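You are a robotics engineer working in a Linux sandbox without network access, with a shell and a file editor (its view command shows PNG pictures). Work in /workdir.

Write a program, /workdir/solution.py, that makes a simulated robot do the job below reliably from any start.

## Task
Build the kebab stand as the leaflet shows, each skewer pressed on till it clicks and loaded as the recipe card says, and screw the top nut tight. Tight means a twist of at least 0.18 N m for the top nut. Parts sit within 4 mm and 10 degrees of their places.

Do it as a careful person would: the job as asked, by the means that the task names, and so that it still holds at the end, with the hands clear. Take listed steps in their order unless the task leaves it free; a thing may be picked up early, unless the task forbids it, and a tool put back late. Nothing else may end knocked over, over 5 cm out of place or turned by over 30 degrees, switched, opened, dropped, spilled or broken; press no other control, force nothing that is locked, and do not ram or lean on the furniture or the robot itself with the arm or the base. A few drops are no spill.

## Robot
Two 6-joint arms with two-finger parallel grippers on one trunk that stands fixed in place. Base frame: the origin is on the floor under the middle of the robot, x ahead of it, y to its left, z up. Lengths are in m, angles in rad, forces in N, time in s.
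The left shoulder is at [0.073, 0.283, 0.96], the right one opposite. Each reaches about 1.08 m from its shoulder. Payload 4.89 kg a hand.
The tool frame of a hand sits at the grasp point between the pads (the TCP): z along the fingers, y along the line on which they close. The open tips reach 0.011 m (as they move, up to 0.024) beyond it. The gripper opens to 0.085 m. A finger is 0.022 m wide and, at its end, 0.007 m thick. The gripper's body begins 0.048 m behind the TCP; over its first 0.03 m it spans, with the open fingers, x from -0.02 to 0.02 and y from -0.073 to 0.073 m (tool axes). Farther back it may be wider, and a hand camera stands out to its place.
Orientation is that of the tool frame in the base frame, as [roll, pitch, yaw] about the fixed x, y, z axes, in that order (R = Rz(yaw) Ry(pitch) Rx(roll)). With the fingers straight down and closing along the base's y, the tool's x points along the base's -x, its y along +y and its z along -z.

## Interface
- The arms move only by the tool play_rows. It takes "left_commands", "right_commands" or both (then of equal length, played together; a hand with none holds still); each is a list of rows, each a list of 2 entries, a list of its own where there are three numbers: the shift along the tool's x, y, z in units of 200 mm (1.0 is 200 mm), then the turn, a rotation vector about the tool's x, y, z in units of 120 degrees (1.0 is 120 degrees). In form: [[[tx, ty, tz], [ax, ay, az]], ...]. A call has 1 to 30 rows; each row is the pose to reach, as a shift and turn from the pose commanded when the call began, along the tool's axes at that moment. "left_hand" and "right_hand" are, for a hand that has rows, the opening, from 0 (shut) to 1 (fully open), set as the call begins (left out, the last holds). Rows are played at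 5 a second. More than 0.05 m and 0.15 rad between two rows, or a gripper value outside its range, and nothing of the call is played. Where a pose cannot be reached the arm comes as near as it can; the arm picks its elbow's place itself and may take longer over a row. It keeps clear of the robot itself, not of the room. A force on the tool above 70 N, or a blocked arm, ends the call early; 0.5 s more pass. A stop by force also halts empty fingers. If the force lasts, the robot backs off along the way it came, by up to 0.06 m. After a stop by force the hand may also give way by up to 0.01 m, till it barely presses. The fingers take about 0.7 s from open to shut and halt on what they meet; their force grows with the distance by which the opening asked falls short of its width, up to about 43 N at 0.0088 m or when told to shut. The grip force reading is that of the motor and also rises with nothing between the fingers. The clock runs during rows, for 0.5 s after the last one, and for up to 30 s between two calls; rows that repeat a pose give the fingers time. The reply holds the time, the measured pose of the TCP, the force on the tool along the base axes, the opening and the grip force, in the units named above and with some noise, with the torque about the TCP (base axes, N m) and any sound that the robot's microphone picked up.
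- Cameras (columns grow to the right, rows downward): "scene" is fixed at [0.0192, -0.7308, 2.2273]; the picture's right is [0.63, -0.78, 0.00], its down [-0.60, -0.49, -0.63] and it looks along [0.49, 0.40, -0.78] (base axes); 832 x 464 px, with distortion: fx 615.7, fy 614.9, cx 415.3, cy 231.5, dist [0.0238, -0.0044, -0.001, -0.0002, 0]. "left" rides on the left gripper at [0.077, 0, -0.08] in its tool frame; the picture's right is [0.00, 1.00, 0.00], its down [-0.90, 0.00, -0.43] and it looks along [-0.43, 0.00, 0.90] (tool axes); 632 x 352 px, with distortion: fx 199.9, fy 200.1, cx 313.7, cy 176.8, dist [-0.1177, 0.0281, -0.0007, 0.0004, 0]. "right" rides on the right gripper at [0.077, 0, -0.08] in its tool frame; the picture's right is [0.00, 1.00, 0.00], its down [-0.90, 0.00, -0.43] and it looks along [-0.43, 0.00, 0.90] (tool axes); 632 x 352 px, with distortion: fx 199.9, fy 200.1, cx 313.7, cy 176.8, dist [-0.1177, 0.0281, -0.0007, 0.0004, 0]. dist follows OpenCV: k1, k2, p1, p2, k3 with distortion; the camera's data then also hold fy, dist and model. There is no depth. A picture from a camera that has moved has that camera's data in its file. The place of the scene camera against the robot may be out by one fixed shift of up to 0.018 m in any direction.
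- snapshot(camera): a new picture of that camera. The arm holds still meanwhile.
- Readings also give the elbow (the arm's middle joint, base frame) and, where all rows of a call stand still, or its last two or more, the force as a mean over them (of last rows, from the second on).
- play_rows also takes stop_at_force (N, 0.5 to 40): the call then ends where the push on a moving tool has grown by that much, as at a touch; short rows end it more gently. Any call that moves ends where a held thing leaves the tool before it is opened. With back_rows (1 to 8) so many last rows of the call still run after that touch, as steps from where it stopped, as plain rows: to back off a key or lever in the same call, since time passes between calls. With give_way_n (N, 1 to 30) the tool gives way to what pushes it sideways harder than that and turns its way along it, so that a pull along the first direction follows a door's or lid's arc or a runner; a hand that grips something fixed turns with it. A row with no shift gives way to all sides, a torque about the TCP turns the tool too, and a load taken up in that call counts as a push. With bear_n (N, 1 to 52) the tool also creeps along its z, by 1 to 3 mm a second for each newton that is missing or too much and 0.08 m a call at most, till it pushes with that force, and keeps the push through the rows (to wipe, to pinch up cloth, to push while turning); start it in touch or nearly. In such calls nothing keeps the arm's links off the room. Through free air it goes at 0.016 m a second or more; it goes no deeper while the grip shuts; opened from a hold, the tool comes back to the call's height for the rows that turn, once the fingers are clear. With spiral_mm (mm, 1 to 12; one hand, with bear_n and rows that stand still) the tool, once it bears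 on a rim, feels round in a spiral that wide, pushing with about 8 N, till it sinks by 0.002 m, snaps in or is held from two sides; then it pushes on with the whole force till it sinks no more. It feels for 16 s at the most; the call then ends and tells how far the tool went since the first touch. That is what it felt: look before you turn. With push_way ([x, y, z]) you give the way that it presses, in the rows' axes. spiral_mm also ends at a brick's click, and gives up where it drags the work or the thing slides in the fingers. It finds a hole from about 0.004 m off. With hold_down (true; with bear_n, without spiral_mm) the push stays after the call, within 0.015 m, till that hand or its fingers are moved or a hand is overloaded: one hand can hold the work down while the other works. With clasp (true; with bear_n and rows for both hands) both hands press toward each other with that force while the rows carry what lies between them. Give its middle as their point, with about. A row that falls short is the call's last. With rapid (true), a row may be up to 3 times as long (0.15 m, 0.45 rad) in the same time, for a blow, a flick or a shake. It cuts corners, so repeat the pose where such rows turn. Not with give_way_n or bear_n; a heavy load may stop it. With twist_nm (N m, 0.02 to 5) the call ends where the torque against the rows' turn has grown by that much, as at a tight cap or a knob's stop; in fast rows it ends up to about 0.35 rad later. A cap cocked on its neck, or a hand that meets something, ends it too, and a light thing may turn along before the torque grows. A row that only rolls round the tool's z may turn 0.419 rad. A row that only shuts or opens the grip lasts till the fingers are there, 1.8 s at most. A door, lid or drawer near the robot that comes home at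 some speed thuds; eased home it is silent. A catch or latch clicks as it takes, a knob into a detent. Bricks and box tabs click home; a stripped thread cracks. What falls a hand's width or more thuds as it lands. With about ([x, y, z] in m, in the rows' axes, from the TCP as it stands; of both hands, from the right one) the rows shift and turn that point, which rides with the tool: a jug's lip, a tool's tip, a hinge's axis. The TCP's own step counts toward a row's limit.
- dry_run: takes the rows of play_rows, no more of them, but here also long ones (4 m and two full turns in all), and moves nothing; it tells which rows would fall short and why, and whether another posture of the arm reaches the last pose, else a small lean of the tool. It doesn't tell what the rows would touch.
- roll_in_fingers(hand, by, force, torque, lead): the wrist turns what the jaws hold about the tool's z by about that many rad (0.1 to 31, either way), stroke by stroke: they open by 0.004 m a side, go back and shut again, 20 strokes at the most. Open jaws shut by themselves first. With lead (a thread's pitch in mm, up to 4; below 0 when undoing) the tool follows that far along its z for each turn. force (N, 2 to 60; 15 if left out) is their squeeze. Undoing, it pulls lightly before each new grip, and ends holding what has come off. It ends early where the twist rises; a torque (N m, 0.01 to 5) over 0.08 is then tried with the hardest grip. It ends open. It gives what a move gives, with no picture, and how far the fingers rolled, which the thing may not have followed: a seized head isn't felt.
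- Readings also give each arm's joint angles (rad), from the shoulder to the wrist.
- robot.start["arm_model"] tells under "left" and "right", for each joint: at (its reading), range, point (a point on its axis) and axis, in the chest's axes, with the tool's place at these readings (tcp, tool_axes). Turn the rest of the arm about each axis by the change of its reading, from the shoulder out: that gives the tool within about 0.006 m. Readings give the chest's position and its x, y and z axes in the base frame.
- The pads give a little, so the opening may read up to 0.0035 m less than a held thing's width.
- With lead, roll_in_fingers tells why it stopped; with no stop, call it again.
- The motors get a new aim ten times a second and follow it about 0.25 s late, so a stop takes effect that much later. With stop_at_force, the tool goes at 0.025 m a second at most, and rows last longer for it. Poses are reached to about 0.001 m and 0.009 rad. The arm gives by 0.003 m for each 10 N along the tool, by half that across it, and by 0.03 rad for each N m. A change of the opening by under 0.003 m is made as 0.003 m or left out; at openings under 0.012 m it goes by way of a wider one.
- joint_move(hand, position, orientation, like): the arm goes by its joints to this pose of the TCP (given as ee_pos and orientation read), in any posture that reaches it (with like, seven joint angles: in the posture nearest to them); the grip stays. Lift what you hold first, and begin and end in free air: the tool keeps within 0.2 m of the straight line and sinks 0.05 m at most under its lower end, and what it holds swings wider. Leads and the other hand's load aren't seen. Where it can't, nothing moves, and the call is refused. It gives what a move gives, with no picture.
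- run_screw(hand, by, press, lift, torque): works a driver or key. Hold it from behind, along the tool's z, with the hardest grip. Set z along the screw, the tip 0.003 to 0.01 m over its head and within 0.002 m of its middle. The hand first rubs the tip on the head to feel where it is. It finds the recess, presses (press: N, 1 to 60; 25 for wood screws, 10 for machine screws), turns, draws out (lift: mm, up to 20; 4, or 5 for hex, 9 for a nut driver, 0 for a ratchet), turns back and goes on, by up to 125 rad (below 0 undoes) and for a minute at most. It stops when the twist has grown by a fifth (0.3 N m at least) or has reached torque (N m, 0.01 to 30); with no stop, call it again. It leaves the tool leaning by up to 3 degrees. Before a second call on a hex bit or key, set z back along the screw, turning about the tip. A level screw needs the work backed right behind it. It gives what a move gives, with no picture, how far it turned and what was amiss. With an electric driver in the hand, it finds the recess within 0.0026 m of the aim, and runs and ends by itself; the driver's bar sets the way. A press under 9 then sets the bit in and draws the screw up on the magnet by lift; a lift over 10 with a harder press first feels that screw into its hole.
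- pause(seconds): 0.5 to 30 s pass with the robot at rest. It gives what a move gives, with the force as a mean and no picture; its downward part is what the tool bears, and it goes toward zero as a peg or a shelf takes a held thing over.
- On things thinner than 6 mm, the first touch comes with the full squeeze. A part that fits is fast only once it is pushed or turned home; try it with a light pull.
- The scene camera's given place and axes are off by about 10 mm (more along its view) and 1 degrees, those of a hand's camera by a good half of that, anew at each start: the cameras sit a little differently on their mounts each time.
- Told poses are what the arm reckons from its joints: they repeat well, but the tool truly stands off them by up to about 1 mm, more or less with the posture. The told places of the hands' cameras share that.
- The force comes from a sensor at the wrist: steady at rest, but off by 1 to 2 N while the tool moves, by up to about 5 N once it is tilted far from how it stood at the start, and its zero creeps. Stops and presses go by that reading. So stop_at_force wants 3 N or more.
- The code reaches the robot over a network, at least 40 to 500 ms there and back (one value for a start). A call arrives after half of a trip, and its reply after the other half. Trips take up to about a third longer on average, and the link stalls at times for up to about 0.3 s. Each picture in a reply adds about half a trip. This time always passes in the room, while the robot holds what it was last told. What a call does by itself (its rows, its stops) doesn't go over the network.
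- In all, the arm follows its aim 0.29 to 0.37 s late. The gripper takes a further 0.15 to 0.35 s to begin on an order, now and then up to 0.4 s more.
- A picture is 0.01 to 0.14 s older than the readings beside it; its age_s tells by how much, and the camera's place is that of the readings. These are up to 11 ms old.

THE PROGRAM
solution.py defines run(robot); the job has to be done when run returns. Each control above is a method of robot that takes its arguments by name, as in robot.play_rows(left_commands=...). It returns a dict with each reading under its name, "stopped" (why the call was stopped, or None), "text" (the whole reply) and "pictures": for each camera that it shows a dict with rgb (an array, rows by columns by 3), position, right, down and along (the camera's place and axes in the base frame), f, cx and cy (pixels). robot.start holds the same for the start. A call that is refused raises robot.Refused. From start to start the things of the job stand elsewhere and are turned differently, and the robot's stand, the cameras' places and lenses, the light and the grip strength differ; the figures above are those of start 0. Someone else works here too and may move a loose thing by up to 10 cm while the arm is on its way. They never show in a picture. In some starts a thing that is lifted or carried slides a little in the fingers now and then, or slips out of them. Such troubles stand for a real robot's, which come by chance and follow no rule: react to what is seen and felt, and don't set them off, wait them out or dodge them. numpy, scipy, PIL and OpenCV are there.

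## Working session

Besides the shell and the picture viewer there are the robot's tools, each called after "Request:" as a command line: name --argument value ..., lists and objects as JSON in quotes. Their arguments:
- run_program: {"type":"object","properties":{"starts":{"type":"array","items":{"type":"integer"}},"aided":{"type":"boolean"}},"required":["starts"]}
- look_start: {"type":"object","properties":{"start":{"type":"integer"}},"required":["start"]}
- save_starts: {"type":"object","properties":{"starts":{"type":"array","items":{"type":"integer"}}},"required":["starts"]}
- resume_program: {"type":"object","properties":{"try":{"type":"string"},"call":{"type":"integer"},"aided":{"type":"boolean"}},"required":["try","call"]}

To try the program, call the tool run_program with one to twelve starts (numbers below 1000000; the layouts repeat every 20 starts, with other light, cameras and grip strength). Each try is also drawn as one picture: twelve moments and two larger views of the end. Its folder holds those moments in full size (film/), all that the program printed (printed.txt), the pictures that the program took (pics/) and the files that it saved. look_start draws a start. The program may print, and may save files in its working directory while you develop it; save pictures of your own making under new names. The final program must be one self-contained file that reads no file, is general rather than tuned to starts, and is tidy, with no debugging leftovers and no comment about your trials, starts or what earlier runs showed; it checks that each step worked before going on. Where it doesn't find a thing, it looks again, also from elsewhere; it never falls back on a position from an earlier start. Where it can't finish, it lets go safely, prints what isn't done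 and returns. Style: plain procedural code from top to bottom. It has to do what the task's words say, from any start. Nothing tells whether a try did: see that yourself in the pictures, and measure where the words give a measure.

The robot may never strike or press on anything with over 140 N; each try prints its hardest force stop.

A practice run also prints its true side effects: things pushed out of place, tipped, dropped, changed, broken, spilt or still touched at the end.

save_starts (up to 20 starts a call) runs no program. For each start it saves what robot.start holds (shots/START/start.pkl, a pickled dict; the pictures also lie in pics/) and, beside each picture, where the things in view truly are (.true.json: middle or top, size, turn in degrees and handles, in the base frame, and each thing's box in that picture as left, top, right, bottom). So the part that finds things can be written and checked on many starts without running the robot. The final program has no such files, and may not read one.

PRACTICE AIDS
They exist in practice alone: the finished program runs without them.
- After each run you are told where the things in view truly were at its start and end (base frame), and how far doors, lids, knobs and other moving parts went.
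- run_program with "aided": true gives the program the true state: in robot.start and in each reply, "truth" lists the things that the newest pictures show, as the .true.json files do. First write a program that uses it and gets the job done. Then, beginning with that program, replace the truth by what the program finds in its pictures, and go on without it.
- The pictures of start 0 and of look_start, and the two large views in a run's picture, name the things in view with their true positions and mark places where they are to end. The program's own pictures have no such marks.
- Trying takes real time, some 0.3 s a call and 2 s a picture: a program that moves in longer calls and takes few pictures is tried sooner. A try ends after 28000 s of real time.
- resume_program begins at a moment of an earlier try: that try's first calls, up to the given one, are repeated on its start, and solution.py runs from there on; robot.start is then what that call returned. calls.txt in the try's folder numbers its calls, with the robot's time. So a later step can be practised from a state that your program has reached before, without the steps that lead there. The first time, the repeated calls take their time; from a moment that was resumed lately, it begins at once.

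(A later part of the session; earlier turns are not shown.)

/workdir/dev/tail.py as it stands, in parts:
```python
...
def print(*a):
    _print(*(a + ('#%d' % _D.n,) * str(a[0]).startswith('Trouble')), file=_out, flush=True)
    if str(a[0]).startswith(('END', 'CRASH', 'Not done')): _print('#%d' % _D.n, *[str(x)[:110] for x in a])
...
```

Request:
run_program --starts '[1005,1022,1041,1017,1027,6,0,14]' --aided true

```text
start 1005: the program ran to its end; ended at 602 s after 395 calls; force stops 0; side effects: kebab tomato1 broken; kebab tomato3 broken; picture: runs/051_start1005/film.png
truly, at the start (base frame, m): kebab stand middle [0.84, -0.05, 0.826], turned -90.0 degrees; corn wheel middle [0.851, 0.111, 0.757], turned -7.0 degrees; onion round middle [0.982, -0.03, 0.748], turned -92.0 degrees; courgette round middle [1.03, 0.152, 0.749], turned 87.0 degrees; tomato chunk middle [0.935, 0.153, 0.759], turned 71.0 degrees; courgette round middle [0.694, 0.354, 0.757], turned 56.0 degrees; tomato chunk middle [0.795, 0.391, 0.759], turned 76.0 degrees; corn wheel middle [0.685, 0.263, 0.76], turned 87.0 degrees; onion round middle [0.681, 0.06, 0.748], turned 88.0 degrees; onion round middle [0.874, 0.36, 0.756], turned -43.0 degrees; courgette round middle [0.871, 0.225, 0.757], turned 123.0 degrees; tomato chunk middle [0.703, 0.139, 0.759], turned -36.0 degrees; corn wheel middle [0.991, 0.472, 0.753], turned 92.0 degrees; three-armed holder middle [0.851, -0.275, 0.749], turned 104.0 degrees; butter cup middle [0.809, -0.444, 0.751], turned -95.0 degrees; upright skewer middle [0.715, -0.234, 0.811], turned -91.0 degrees
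truly, at the end (base frame, m): kebab stand middle [0.84, -0.05, 0.826], turned -90.0 degrees; corn wheel middle [0.851, 0.11, 0.757], turned -7.0 degrees; onion round middle [0.982, -0.03, 0.748], turned -92.0 degrees; courgette round middle [1.03, 0.152, 0.749], turned 87.0 degrees; tomato chunk middle [0.939, 0.15, 0.759], turned 73.0 degrees; courgette round middle [0.694, 0.354, 0.757], turned 56.0 degrees; tomato chunk middle [0.799, 0.398, 0.757], turned 77.0 degrees; corn wheel middle [0.684, 0.263, 0.759], turned 87.0 degrees; onion round middle [0.681, 0.06, 0.748], turned 88.0 degrees; onion round middle [0.874, 0.36, 0.756], turned -43.0 degrees; courgette round middle [0.871, 0.225, 0.757], turned 123.0 degrees; tomato chunk middle [0.704, 0.144, 0.759], turned -38.0 degrees; corn wheel middle [0.991, 0.472, 0.753], turned 92.0 degrees; three-armed holder middle [0.851, -0.275, 0.749], turned 104.0 degrees; butter cup middle [0.809, -0.444, 0.751], turned -95.0 degrees; upright skewer middle [0.715, -0.234, 0.811], turned -91.0 degrees
#395 END real 603

start 1022: the program ran to its end; ended at 814 s after 482 calls; force stops 0; side effects: kebab tomato1 broken; kebab tomato2 broken; kebab tomato3 broken; picture: runs/051_start1022/film.png
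truly, at the start (base frame, m): kebab stand middle [0.84, -0.1, 0.826], turned -90.0 degrees; corn wheel middle [0.693, 0.105, 0.759], turned -54.0 degrees; onion round middle [0.875, 0.067, 0.756], turned 4.0 degrees; courgette round middle [0.696, 0.204, 0.754], turned 94.0 degrees; tomato chunk middle [0.995, -0.167, 0.751], turned -85.0 degrees; courgette round middle [1.009, 0.269, 0.757], turned -76.0 degrees; tomato chunk middle [0.991, -0.106, 0.751], turned 170.0 degrees; corn wheel middle [0.703, -0.008, 0.753], turned 171.0 degrees; onion round middle [0.779, 0.145, 0.756], turned -167.0 degrees; onion round middle [0.996, 0.174, 0.756], turned 142.0 degrees; courgette round middle [0.86, 0.409, 0.749], turned 163.0 degrees; tomato chunk middle [0.897, 0.284, 0.759], turned -13.0 degrees; corn wheel middle [0.728, 0.327, 0.761], turned 60.0 degrees; three-armed holder middle [0.915, -0.38, 0.749], turned 66.0 degrees; butter cup middle [0.825, -0.583, 0.751], turned 87.0 degrees; upright skewer middle [0.698, -0.289, 0.811], turned -80.0 degrees
truly, at the end (base frame, m): kebab stand middle [0.84, -0.1, 0.826], turned -90.0 degrees; corn wheel middle [0.692, 0.105, 0.759], turned -54.0 degrees; onion round middle [0.875, 0.067, 0.756], turned 4.0 degrees; courgette round middle [0.695, 0.204, 0.754], turned 94.0 degrees; tomato chunk middle [0.999, -0.168, 0.751], turned -87.0 degrees; courgette round middle [1.009, 0.269, 0.757], turned -76.0 degrees; tomato chunk middle [0.994, -0.109, 0.751], turned 168.0 degrees; corn wheel middle [0.703, -0.008, 0.753], turned 171.0 degrees; onion round middle [0.779, 0.145, 0.756], turned -167.0 degrees; onion round middle [0.996, 0.174, 0.756], turned 142.0 degrees; courgette round middle [0.86, 0.409, 0.749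], turned 163.0 degrees; tomato chunk middle [0.897, 0.283, 0.759], turned -11.0 degrees; corn wheel middle [0.728, 0.327, 0.761], turned 60.0 degrees; three-armed holder middle [0.915, -0.38, 0.749], turned 66.0 degrees; butter cup middle [0.825, -0.583, 0.751], turned 87.0 degrees; upright skewer middle [0.698, -0.289, 0.811], turned -80.0 degrees
#482 END real 728

start 1041: the program ran to its end; ended at 839 s after 519 calls; force stops 0; side effects: kebab tomato1 broken; kebab tomato2 broken; kebab tomato3 broken; picture: runs/051_start1041/film.png
truly, at the start (base frame, m): kebab stand middle [0.755, -0.115, 0.826], turned -172.0 degrees; corn wheel middle [0.747, 0.297, 0.761], turned -99.0 degrees; onion round middle [0.623, 0.232, 0.753], turned -8.0 degrees; courgette round middle [0.889, 0.092, 0.757], turned -70.0 degrees; tomato chunk middle [0.936, 0.002, 0.751], turned 157.0 degrees; courgette round middle [0.843, 0.028, 0.749], turned 2.0 degrees; tomato chunk middle [0.824, 0.168, 0.759], turned -46.0 degrees; corn wheel middle [0.702, 0.046, 0.753], turned 116.0 degrees; onion round middle [0.699, 0.182, 0.756], turned -74.0 degrees; onion round middle [0.812, 0.442, 0.748], turned 171.0 degrees; courgette round middle [0.89, 0.402, 0.749], turned 162.0 degrees; tomato chunk middle [0.817, 0.25, 0.759], turned -14.0 degrees; corn wheel middle [0.693, 0.423, 0.753], turned 75.0 degrees; three-armed holder middle [0.871, -0.362, 0.749], turned -10.0 degrees; butter cup middle [0.721, -0.58, 0.751], turned -60.0 degrees; upright skewer middle [0.707, -0.293, 0.811], turned -107.0 degrees
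truly, at the end (base frame, m): kebab stand middle [0.755, -0.115, 0.826], turned -172.0 degrees; corn wheel middle [0.747, 0.297, 0.761], turned -99.0 degrees; onion round middle [0.623, 0.232, 0.753], turned -8.0 degrees; courgette round middle [0.889, 0.092, 0.757], turned -70.0 degrees; tomato chunk middle [0.939, 0.001, 0.751], turned 157.0 degrees; courgette round middle [0.843, 0.028, 0.749], turned 2.0 degrees; tomato chunk middle [0.825, 0.168, 0.759], turned -45.0 degrees; corn wheel middle [0.702, 0.046, 0.753], turned 116.0 degrees; onion round middle [0.699, 0.182, 0.756], turned -74.0 degrees; onion round middle [0.812, 0.442, 0.748], turned 171.0 degrees; courgette round middle [0.89, 0.402, 0.749], turned 162.0 degrees; tomato chunk middle [0.818, 0.249, 0.759], turned -16.0 degrees; corn wheel middle [0.693, 0.423, 0.753], turned 75.0 degrees; three-armed holder middle [0.871, -0.362, 0.749], turned -10.0 degrees; butter cup middle [0.721, -0.58, 0.751], turned -60.0 degrees; upright skewer middle [0.707, -0.293, 0.811], turned -107.0 degrees
#519 END real 766

start 1017: the program ran to its end; ended at 533 s after 358 calls; force stops 0; side effects: kebab tomato2 broken; kebab tomato3 broken; picture: runs/051_start1017/film.png
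truly, at the start (base frame, m): kebab stand middle [0.86, -0.05, 0.826], turned -87.0 degrees; corn wheel middle [0.713, 0.044, 0.753], turned 94.0 degrees; onion round middle [0.792, 0.118, 0.753], turned -90.0 degrees; courgette round middle [0.851, 0.424, 0.749], turned 29.0 degrees; tomato chunk middle [1.002, 0.191, 0.756], turned 86.0 degrees; courgette round middle [0.997, 0.056, 0.749], turned 168.0 degrees; tomato chunk middle [0.955, 0.328, 0.759], turned -92.0 degrees; corn wheel middle [0.722, 0.307, 0.761], turned 21.0 degrees; onion round middle [0.8, 0.342, 0.756], turned 89.0 degrees; onion round middle [0.892, 0.259, 0.756], turned -31.0 degrees; courgette round middle [0.685, 0.173, 0.756], turned 85.0 degrees; tomato chunk middle [0.978, 0.42, 0.751], turned 60.0 degrees; corn wheel middle [0.758, 0.454, 0.753], turned 118.0 degrees; three-armed holder middle [0.906, -0.274, 0.749], turned -88.0 degrees; butter cup middle [0.908, -0.476, 0.751], turned 68.0 degrees; upright skewer middle [0.743, -0.228, 0.811], turned -96.0 degrees
truly, at the end (base frame, m): kebab stand middle [0.86, -0.05, 0.826], turned -87.0 degrees; corn wheel middle [0.713, 0.044, 0.753], turned 94.0 degrees; onion round middle [0.792, 0.118, 0.753], turned -90.0 degrees; courgette round middle [0.851, 0.424, 0.749], turned 29.0 degrees; tomato chunk middle [1.002, 0.191, 0.756], turned 86.0 degrees; courgette round middle [0.997, 0.056, 0.749], turned 168.0 degrees; tomato chunk middle [0.952, 0.313, 0.759], turned -90.0 degrees; corn wheel middle [0.722, 0.307, 0.761], turned 21.0 degrees; onion round middle [0.8, 0.342, 0.756], turned 89.0 degrees; onion round middle [0.892, 0.259, 0.756], turned -31.0 degrees; courgette round middle [0.685, 0.173, 0.756], turned 85.0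 degrees; tomato chunk middle [0.99, 0.417, 0.751], turned 55.0 degrees; three-armed holder middle [0.906, -0.274, 0.749], turned -88.0 degrees; butter cup middle [0.908, -0.476, 0.751], turned 68.0 degrees; upright skewer middle [0.743, -0.228, 0.811], turned -96.0 degrees; upright skewer middle [0.737, -0.277, 0.811], turned -96.0 degrees
#358 END real 517

start 1027: the program ran to its end; ended at 895 s after 509 calls; force stops 0; side effects: kebab tomato2 broken; kebab tomato3 broken; picture: runs/051_start1027/film.png
truly, at the start (base frame, m): kebab stand middle [0.735, -0.204, 0.826], turned -88.0 degrees; corn wheel middle [0.941, -0.12, 0.753], turned 162.0 degrees; onion round middle [0.789, 0.212, 0.756], turned -102.0 degrees; courgette round middle [0.9, 0.289, 0.749], turned -171.0 degrees; tomato chunk middle [0.884, 0.009, 0.759], turned 5.0 degrees; courgette round middle [0.778, 0.112, 0.757], turned 51.0 degrees; tomato chunk middle [0.96, 0.089, 0.751], turned -96.0 degrees; corn wheel middle [0.589, -0.06, 0.753], turned -87.0 degrees; onion round middle [0.906, 0.203, 0.753], turned -167.0 degrees; onion round middle [0.663, 0.22, 0.756], turned 64.0 degrees; courgette round middle [0.579, 0.114, 0.754], turned 50.0 degrees; tomato chunk middle [0.684, 0.328, 0.751], turned 99.0 degrees; corn wheel middle [0.668, 0.108, 0.761], turned 48.0 degrees; three-armed holder middle [0.764, -0.421, 0.749], turned 8.0 degrees; butter cup middle [0.675, -0.562, 0.751], turned -141.0 degrees; upright skewer middle [0.652, -0.37, 0.811], turned -86.0 degrees
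truly, at the end (base frame, m): kebab stand middle [0.735, -0.204, 0.826], turned -88.0 degrees; corn wheel middle [0.941, -0.12, 0.753], turned 162.0 degrees; onion round middle [0.789, 0.212, 0.756], turned -102.0 degrees; courgette round middle [0.9, 0.289, 0.749], turned -171.0 degrees; tomato chunk middle [0.884, -0.002, 0.759], turned 7.0 degrees; courgette round middle [0.778, 0.112, 0.757], turned 51.0 degrees; tomato chunk middle [0.968, 0.094, 0.751], turned -98.0 degrees; corn wheel middle [0.589, -0.06, 0.753], turned -87.0 degrees; onion round middle [0.906, 0.203, 0.753], turned -168.0 degrees; onion round middle [0.663, 0.22, 0.756], turned 64.0 degrees; courgette round middle [0.578, 0.114, 0.754], turned 50.0 degrees; tomato chunk middle [0.683, 0.335, 0.751], turned 102.0 degrees; corn wheel middle [0.668, 0.108, 0.761], turned 48.0 degrees; three-armed holder middle [0.764, -0.421, 0.749], turned 8.0 degrees; butter cup middle [0.675, -0.562, 0.751], turned -141.0 degrees; upright skewer middle [0.652, -0.37, 0.811], turned -86.0 degrees
#509 END real 803

start 6: the program ran to its end; ended at 819 s after 525 calls; force stops 0; side effects: kebab tomato2 broken; kebab tomato3 broken; picture: runs/051_start6/film.png
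truly, at the start (base frame, m): kebab stand middle [0.74, -0.1, 0.826], turned -90.0 degrees; corn wheel middle [0.725, 0.102, 0.761], turned 170.0 degrees; onion round middle [0.902, -0.156, 0.748], turned 106.0 degrees; courgette round middle [0.792, 0.085, 0.757], turned 107.0 degrees; tomato chunk middle [0.594, -0.024, 0.751], turned -88.0 degrees; courgette round middle [0.92, -0.015, 0.749], turned -60.0 degrees; tomato chunk middle [0.879, 0.355, 0.751], turned -52.0 degrees; corn wheel middle [0.627, 0.093, 0.758], turned 38.0 degrees; onion round middle [0.893, 0.242, 0.756], turned 91.0 degrees; onion round middle [0.742, 0.22, 0.756], turned -3.0 degrees; courgette round middle [0.914, 0.156, 0.757], turned -39.0 degrees; tomato chunk middle [0.73, 0.43, 0.751], turned 142.0 degrees; corn wheel middle [0.557, 0.367, 0.753], turned 87.0 degrees; three-armed holder middle [0.695, -0.502, 0.749], turned 93.0 degrees; butter cup middle [0.858, -0.31, 0.751], turned -71.0 degrees; upright skewer middle [0.652, -0.271, 0.811], turned -100.0 degrees
truly, at the end (base frame, m): kebab stand middle [0.74, -0.1, 0.826], turned -90.0 degrees; corn wheel middle [0.725, 0.102, 0.761], turned 170.0 degrees; onion round middle [0.902, -0.156, 0.748], turned 106.0 degrees; courgette round middle [0.792, 0.085, 0.757], turned 107.0 degrees; tomato chunk middle [0.591, -0.029, 0.751], turned -91.0 degrees; courgette round middle [0.92, -0.015, 0.749], turned -60.0 degrees; tomato chunk middle [0.884, 0.358, 0.751], turned -53.0 degrees; corn wheel middle [0.627, 0.093, 0.758], turned 38.0 degrees; onion round middle [0.893, 0.242, 0.756], turned 91.0 degrees; onion round middle [0.742, 0.22, 0.756], turned -3.0 degrees; courgette round middle [0.914, 0.156, 0.757],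 turned -39.0 degrees; tomato chunk middle [0.732, 0.436, 0.751], turned 142.0 degrees; corn wheel middle [0.557, 0.367, 0.753], turned 87.0 degrees; three-armed holder middle [0.695, -0.502, 0.749], turned 93.0 degrees; butter cup middle [0.858, -0.31, 0.751], turned -71.0 degrees; upright skewer middle [0.652, -0.271, 0.811], turned -100.0 degrees
#525 END real 702

start 0: the program ran to its end; ended at 927 s after 534 calls; force stops 0; side effects: kebab tomato1 broken; kebab tomato3 broken; picture: runs/051_start0/film.png
truly, at the start (base frame, m): kebab stand middle [0.847, -0.027, 0.826], turned -91.0 degrees; corn wheel middle [0.694, 0.452, 0.753], turned 173.0 degrees; onion round middle [0.675, 0.08, 0.748], turned -133.0 degrees; courgette round middle [0.725, 0.339, 0.755], turned 138.0 degrees; tomato chunk middle [0.993, 0.124, 0.759], turned -79.0 degrees; courgette round middle [1.038, -0.06, 0.749], turned -23.0 degrees; tomato chunk middle [0.8, 0.451, 0.751], turned 34.0 degrees; corn wheel middle [0.724, 0.234, 0.76], turned 81.0 degrees; onion round middle [0.903, 0.184, 0.756], turned 77.0 degrees; onion round middle [0.847, 0.339, 0.756], turned 48.0 degrees; courgette round middle [0.984, 0.366, 0.757], turned 34.0 degrees; tomato chunk middle [1.013, 0.242, 0.759], turned 85.0 degrees; corn wheel middle [0.803, 0.182, 0.761], turned 148.0 degrees; three-armed holder middle [0.914, -0.288, 0.749], turned 106.0 degrees; butter cup middle [0.943, -0.452, 0.751], turned 15.0 degrees; upright skewer middle [0.723, -0.228, 0.811], turned -90.0 degrees
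truly, at the end (base frame, m): kebab stand middle [0.847, -0.027, 0.826], turned -91.0 degrees; corn wheel middle [0.694, 0.452, 0.753], turned 173.0 degrees; onion round middle [0.675, 0.08, 0.748], turned -133.0 degrees; courgette round middle [0.725, 0.339, 0.755], turned 138.0 degrees; tomato chunk middle [0.992, 0.125, 0.759], turned -77.0 degrees; courgette round middle [1.038, -0.06, 0.749], turned -23.0 degrees; tomato chunk middle [0.802, 0.451, 0.751], turned 35.0 degrees; corn wheel middle [0.723, 0.234, 0.76], turned 81.0 degrees; onion round middle [0.903, 0.184, 0.756], turned 77.0 degrees; onion round middle [0.847, 0.339, 0.756], turned 48.0 degrees; courgette round middle [0.984, 0.366, 0.757], turned 34.0 degrees; tomato chunk middle [1.012, 0.243, 0.759], turned 86.0 degrees; corn wheel middle [0.803, 0.182, 0.761], turned 148.0 degrees; three-armed holder middle [0.914, -0.288, 0.749], turned 106.0 degrees; butter cup middle [0.943, -0.452, 0.751], turned 15.0 degrees; upright skewer middle [0.723, -0.228, 0.811], turned -90.0 degrees
#534 END real 848

start 14: the program ran to its end; ended at 894 s after 538 calls; force stops 0; side effects: kebab tomato2 broken; picture: runs/051_start14/film.png
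truly, at the start (base frame, m): kebab stand middle [0.74, 0.0, 0.826], turned -90.0 degrees; corn wheel middle [0.768, 0.538, 0.753], turned -94.0 degrees; onion round middle [0.603, 0.224, 0.756], turned -103.0 degrees; courgette round middle [0.684, 0.19, 0.757], turned -135.0 degrees; tomato chunk middle [0.652, 0.306, 0.759], turned -138.0 degrees; courgette round middle [0.91, 0.226, 0.754], turned -146.0 degrees; tomato chunk middle [0.602, 0.095, 0.751], turned -50.0 degrees; corn wheel middle [0.604, -0.041, 0.753], turned -94.0 degrees; onion round middle [0.896, 0.083, 0.748], turned 116.0 degrees; onion round middle [0.82, 0.43, 0.756], turned 94.0 degrees; courgette round middle [0.822, 0.354, 0.757], turned -154.0 degrees; tomato chunk middle [0.917, 0.454, 0.751], turned -81.0 degrees; corn wheel middle [0.585, 0.424, 0.76], turned -21.0 degrees; three-armed holder middle [0.755, -0.202, 0.749], turned -178.0 degrees; butter cup middle [0.867, -0.205, 0.751], turned -91.0 degrees; upright skewer middle [0.613, -0.194, 0.811], turned -89.0 degrees
truly, at the end (base frame, m): kebab stand middle [0.74, 0.0, 0.826], turned -90.0 degrees; corn wheel middle [0.768, 0.538, 0.753], turned -94.0 degrees; onion round middle [0.603, 0.224, 0.756], turned -103.0 degrees; courgette round middle [0.684, 0.19, 0.757], turned -135.0 degrees; tomato chunk middle [0.652, 0.296, 0.759], turned -135.0 degrees; courgette round middle [0.91, 0.226, 0.754], turned -146.0 degrees; tomato chunk middle [0.598, 0.094, 0.751], turned -53.0 degrees; corn wheel middle [0.604, -0.041, 0.753], turned -94.0 degrees; onion round middle [0.896, 0.083, 0.748], turned 116.0 degrees; onion round middle [0.82, 0.43, 0.756], turned 94.0 degrees; courgette round middle [0.822, 0.354, 0.757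], turned -154.0 degrees; tomato chunk middle [0.923, 0.439, 0.751], turned -84.0 degrees; corn wheel middle [0.585, 0.424, 0.76], turned -21.0 degrees; three-armed holder middle [0.755, -0.202, 0.749], turned -178.0 degrees; butter cup middle [0.867, -0.205, 0.751], turned -91.0 degrees; upright skewer middle [0.613, -0.194, 0.811], turned -89.0 degrees
#538 END real 787
```

```bash
cd /workdir && cat > dev/k3.py <<'E'
import re,glob,collections,sys,numpy as np
for f in sorted(glob.glob('/workdir/runs/%s_*/log.txt'%sys.argv[1])):
    G=collections.defaultdict(list); odd=[]
    for l in open(f):
        if l.startswith('TRIAL'):
            p=l.split(); F=[float(x) for x in re.findall(r'(?:/|F)([\d.]+)',l)]
            m=re.search(r'dz (-?\d+) tilt (\d+)',l)
            if '!' in l or 'GONE' in l or m and (abs(int(m.group(1)))>1 or int(m.group(2))>3): odd.append(l[6:-1])
            else: G[p[2],p[3]].append(np.mean(F))
        elif l.startswith(('Trouble','CRASH')): odd.append(l[:80])
    print(f.split('/')[3],' '.join('%s%s n%d %.1f<%.1f<%.1f;'%(*k,len(v),min(v),np.mean(v),max(v)) for k,v in sorted(G.items(),reverse=True)))
    for o in odd: print('     ',o)
E
python3 dev/k3.py 051
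```

```text
051_start0 l39.1 n7 0.1<0.5<0.7; l38.8 n16 0.2<0.7<1.4; l38.5 n24 0.0<0.9<1.6; l38.2 n9 0.6<1.3<4.2;
      0 l 39.1 39.1/0.0 39.1/0.1  F0.0 dz -30 tilt 0
      0 l 38.2 38.1/0.0! 38.1/0.1 
      1 l 39.1 39.1/0.0 39.1/0.3  F0.0 dz -30 tilt 0
      1 l 38.2 38.8/0.0! 38.8/0.1 
      2 l 38.8 39.1/0.3 39.1/0.2  F0.1 dz -30 tilt 0
      2 l 38.8 39.1/0.1 39.1/0.1  F0.1 dz -30 tilt 0
051_start1005 r39.1 n2 0.3<0.6<0.8; r38.8 n6 0.4<0.6<0.7; r38.5 n8 0.3<1.1<2.2; r38.2 n2 1.6<3.1<4.7; l39.1 n4 0.4<0.5<0.6; l38.8 n6 0.6<1.1<1.7; l38.5 n8 0.5<1.1<2.3; l38.2 n1 1.3<1.3<1.3;
      0 l 39.1 39.5/0.1 39.5/0.0  F0.1 dz -30 tilt 0
      0 l 39.1 39.5/0.1 39.5/0.2  F0.1 dz -30 tilt 0
      0 l 38.2 38.5/0.1! 38.5/0.1 
      2 r 39.1 39.3/0.0 39.3/0.0  F0.0 dz -30 tilt 0
      2 r 38.2 38.5/0.0! 38.5/0.0 
051_start1017 l39.1 n5 0.4<0.8<1.2; l38.8 n12 0.3<0.9<1.2; l38.5 n16 0.5<1.0<1.5; l38.2 n3 1.1<2.1<3.5;
      1 l 39.1 39.6/0.0 39.6/0.1  F0.0 dz -30 tilt 0
      1 l 38.2 38.4/0.1! 38.4/0.2 
      2 l 38.2 38.4/0.1! 38.4/0.0 
051_start1022 r39.1 n4 0.2<0.7<1.3; r38.8 n12 0.5<0.8<1.4; r38.5 n9 0.6<1.1<1.9; r38.2 n2 0.9<1.5<2.0; l39.1 n3 0.9<1.1<1.2; l38.8 n5 0.5<0.9<1.3; l38.5 n8 0.2<0.9<1.6; l38.2 n3 0.8<1.2<1.5;
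      0 r 39.1 39.8/0.0 39.8/0.0  F0.0 dz -30 tilt 0
      0 r 38.2 38.6/0.1! 38.6/0.1 
      1 l 38.8 39.4/0.2 39.4/0.1  F0.1 dz -30 tilt 0
      1 l 38.2 38.2/0.0! 38.2/0.0 
      2 r 39.1 39.8/0.2 39.8/0.2  F0.1 dz -30 tilt 0
      2 r 38.5 39.4/0.0! 39.4/0.0 
051_start1027 r39.1 n2 0.5<0.9<1.2; r38.8 n5 0.2<0.7<1.3; r38.5 n8 0.1<1.3<3.8; r38.2 n4 0.7<1.3<1.8; l39.1 n5 0.3<0.5<0.6; l38.8 n12 0.3<0.7<0.9; l38.5 n13 0.5<1.1<1.7; l38.2 n1 2.0<2.0<2.0;
      0 r 39.1 39.6/0.0 39.6/0.0  F0.0 dz -30 tilt 0
      0 r 38.8 39.3/0.2 39.3/0.2  F0.1 dz -30 tilt 0
      0 r 38.2 42.0/0.0! 38.7/1.6 
      1 l 39.1 39.6/0.0 39.6/0.0  F0.0 dz -30 tilt 0
      1 l 38.2 40.8/1.4! 38.4/0.1 
      2 l 38.5 38.7/0.1! 38.7/0.0 
051_start1041 l39.1 n5 0.2<0.3<0.5; l38.8 n18 0.2<0.7<1.0; l38.5 n24 0.5<1.0<1.7; l38.2 n5 0.3<1.7<4.0;
      0 l 39.1 39.5/0.0 39.5/0.1  F0.0 dz -30 tilt 0
      0 l 38.2 38.4/0.0! 38.4/0.1 
      1 l 39.1 39.5/0.1 39.5/0.0  F0.0 dz -30 tilt 0
      1 l 38.2 38.8/0.0! 38.8/0.1 
      2 l 39.1 39.5/0.1 39.5/0.0  F0.0 dz -30 tilt 0
      2 l 39.1 39.5/0.1 39.5/0.0  F0.0 dz -30 tilt 0
      2 l 38.2 38.8/0.0! 38.8/0.0 
051_start14 r39.1 n2 0.2<0.4<0.5; r38.8 n6 0.4<0.6<1.3; r38.5 n8 0.2<0.8<1.2; r38.2 n1 1.6<1.6<1.6; l39.1 n4 0.4<0.5<0.7; l38.8 n12 0.2<0.7<1.3; l38.5 n16 0.2<0.8<1.5; l38.2 n9 0.6<1.2<1.8;
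      0 l 39.1 39.2/0.0 39.2/0.1  F0.0 dz -30 tilt 0
      0 l 38.2 42.0/0.3! 38.0/0.1 
      1 l 39.1 39.6/0.0 39.6/0.1  F0.0 dz -30 tilt 0
      2 r 39.1 39.2/0.1 39.2/0.0  F0.2 dz -30 tilt 0
      2 r 38.2 38.4/0.1! 38.4/0.0 
051_start6 r39.1 n3 0.3<0.4<0.5; r38.8 n6 0.4<0.7<0.9; r38.5 n8 0.3<1.0<1.6; r38.2 n5 0.8<1.1<1.3; l39.1 n5 0.2<0.5<0.6; l38.8 n12 0.3<0.7<1.4; l38.5 n16 0.1<0.9<1.6; l38.2 n1 1.6<1.6<1.6;
      0 l 38.2 34.7/17.2 38.9/0.1! 
      1 r 38.2 38.9/0.2! 38.1/0.0 
      2 l 39.1 39.5/0.0 39.5/0.1  F0.0 dz -30 tilt 0
      2 l 38.2 38.4/0.1! 38.4/0.1 
```

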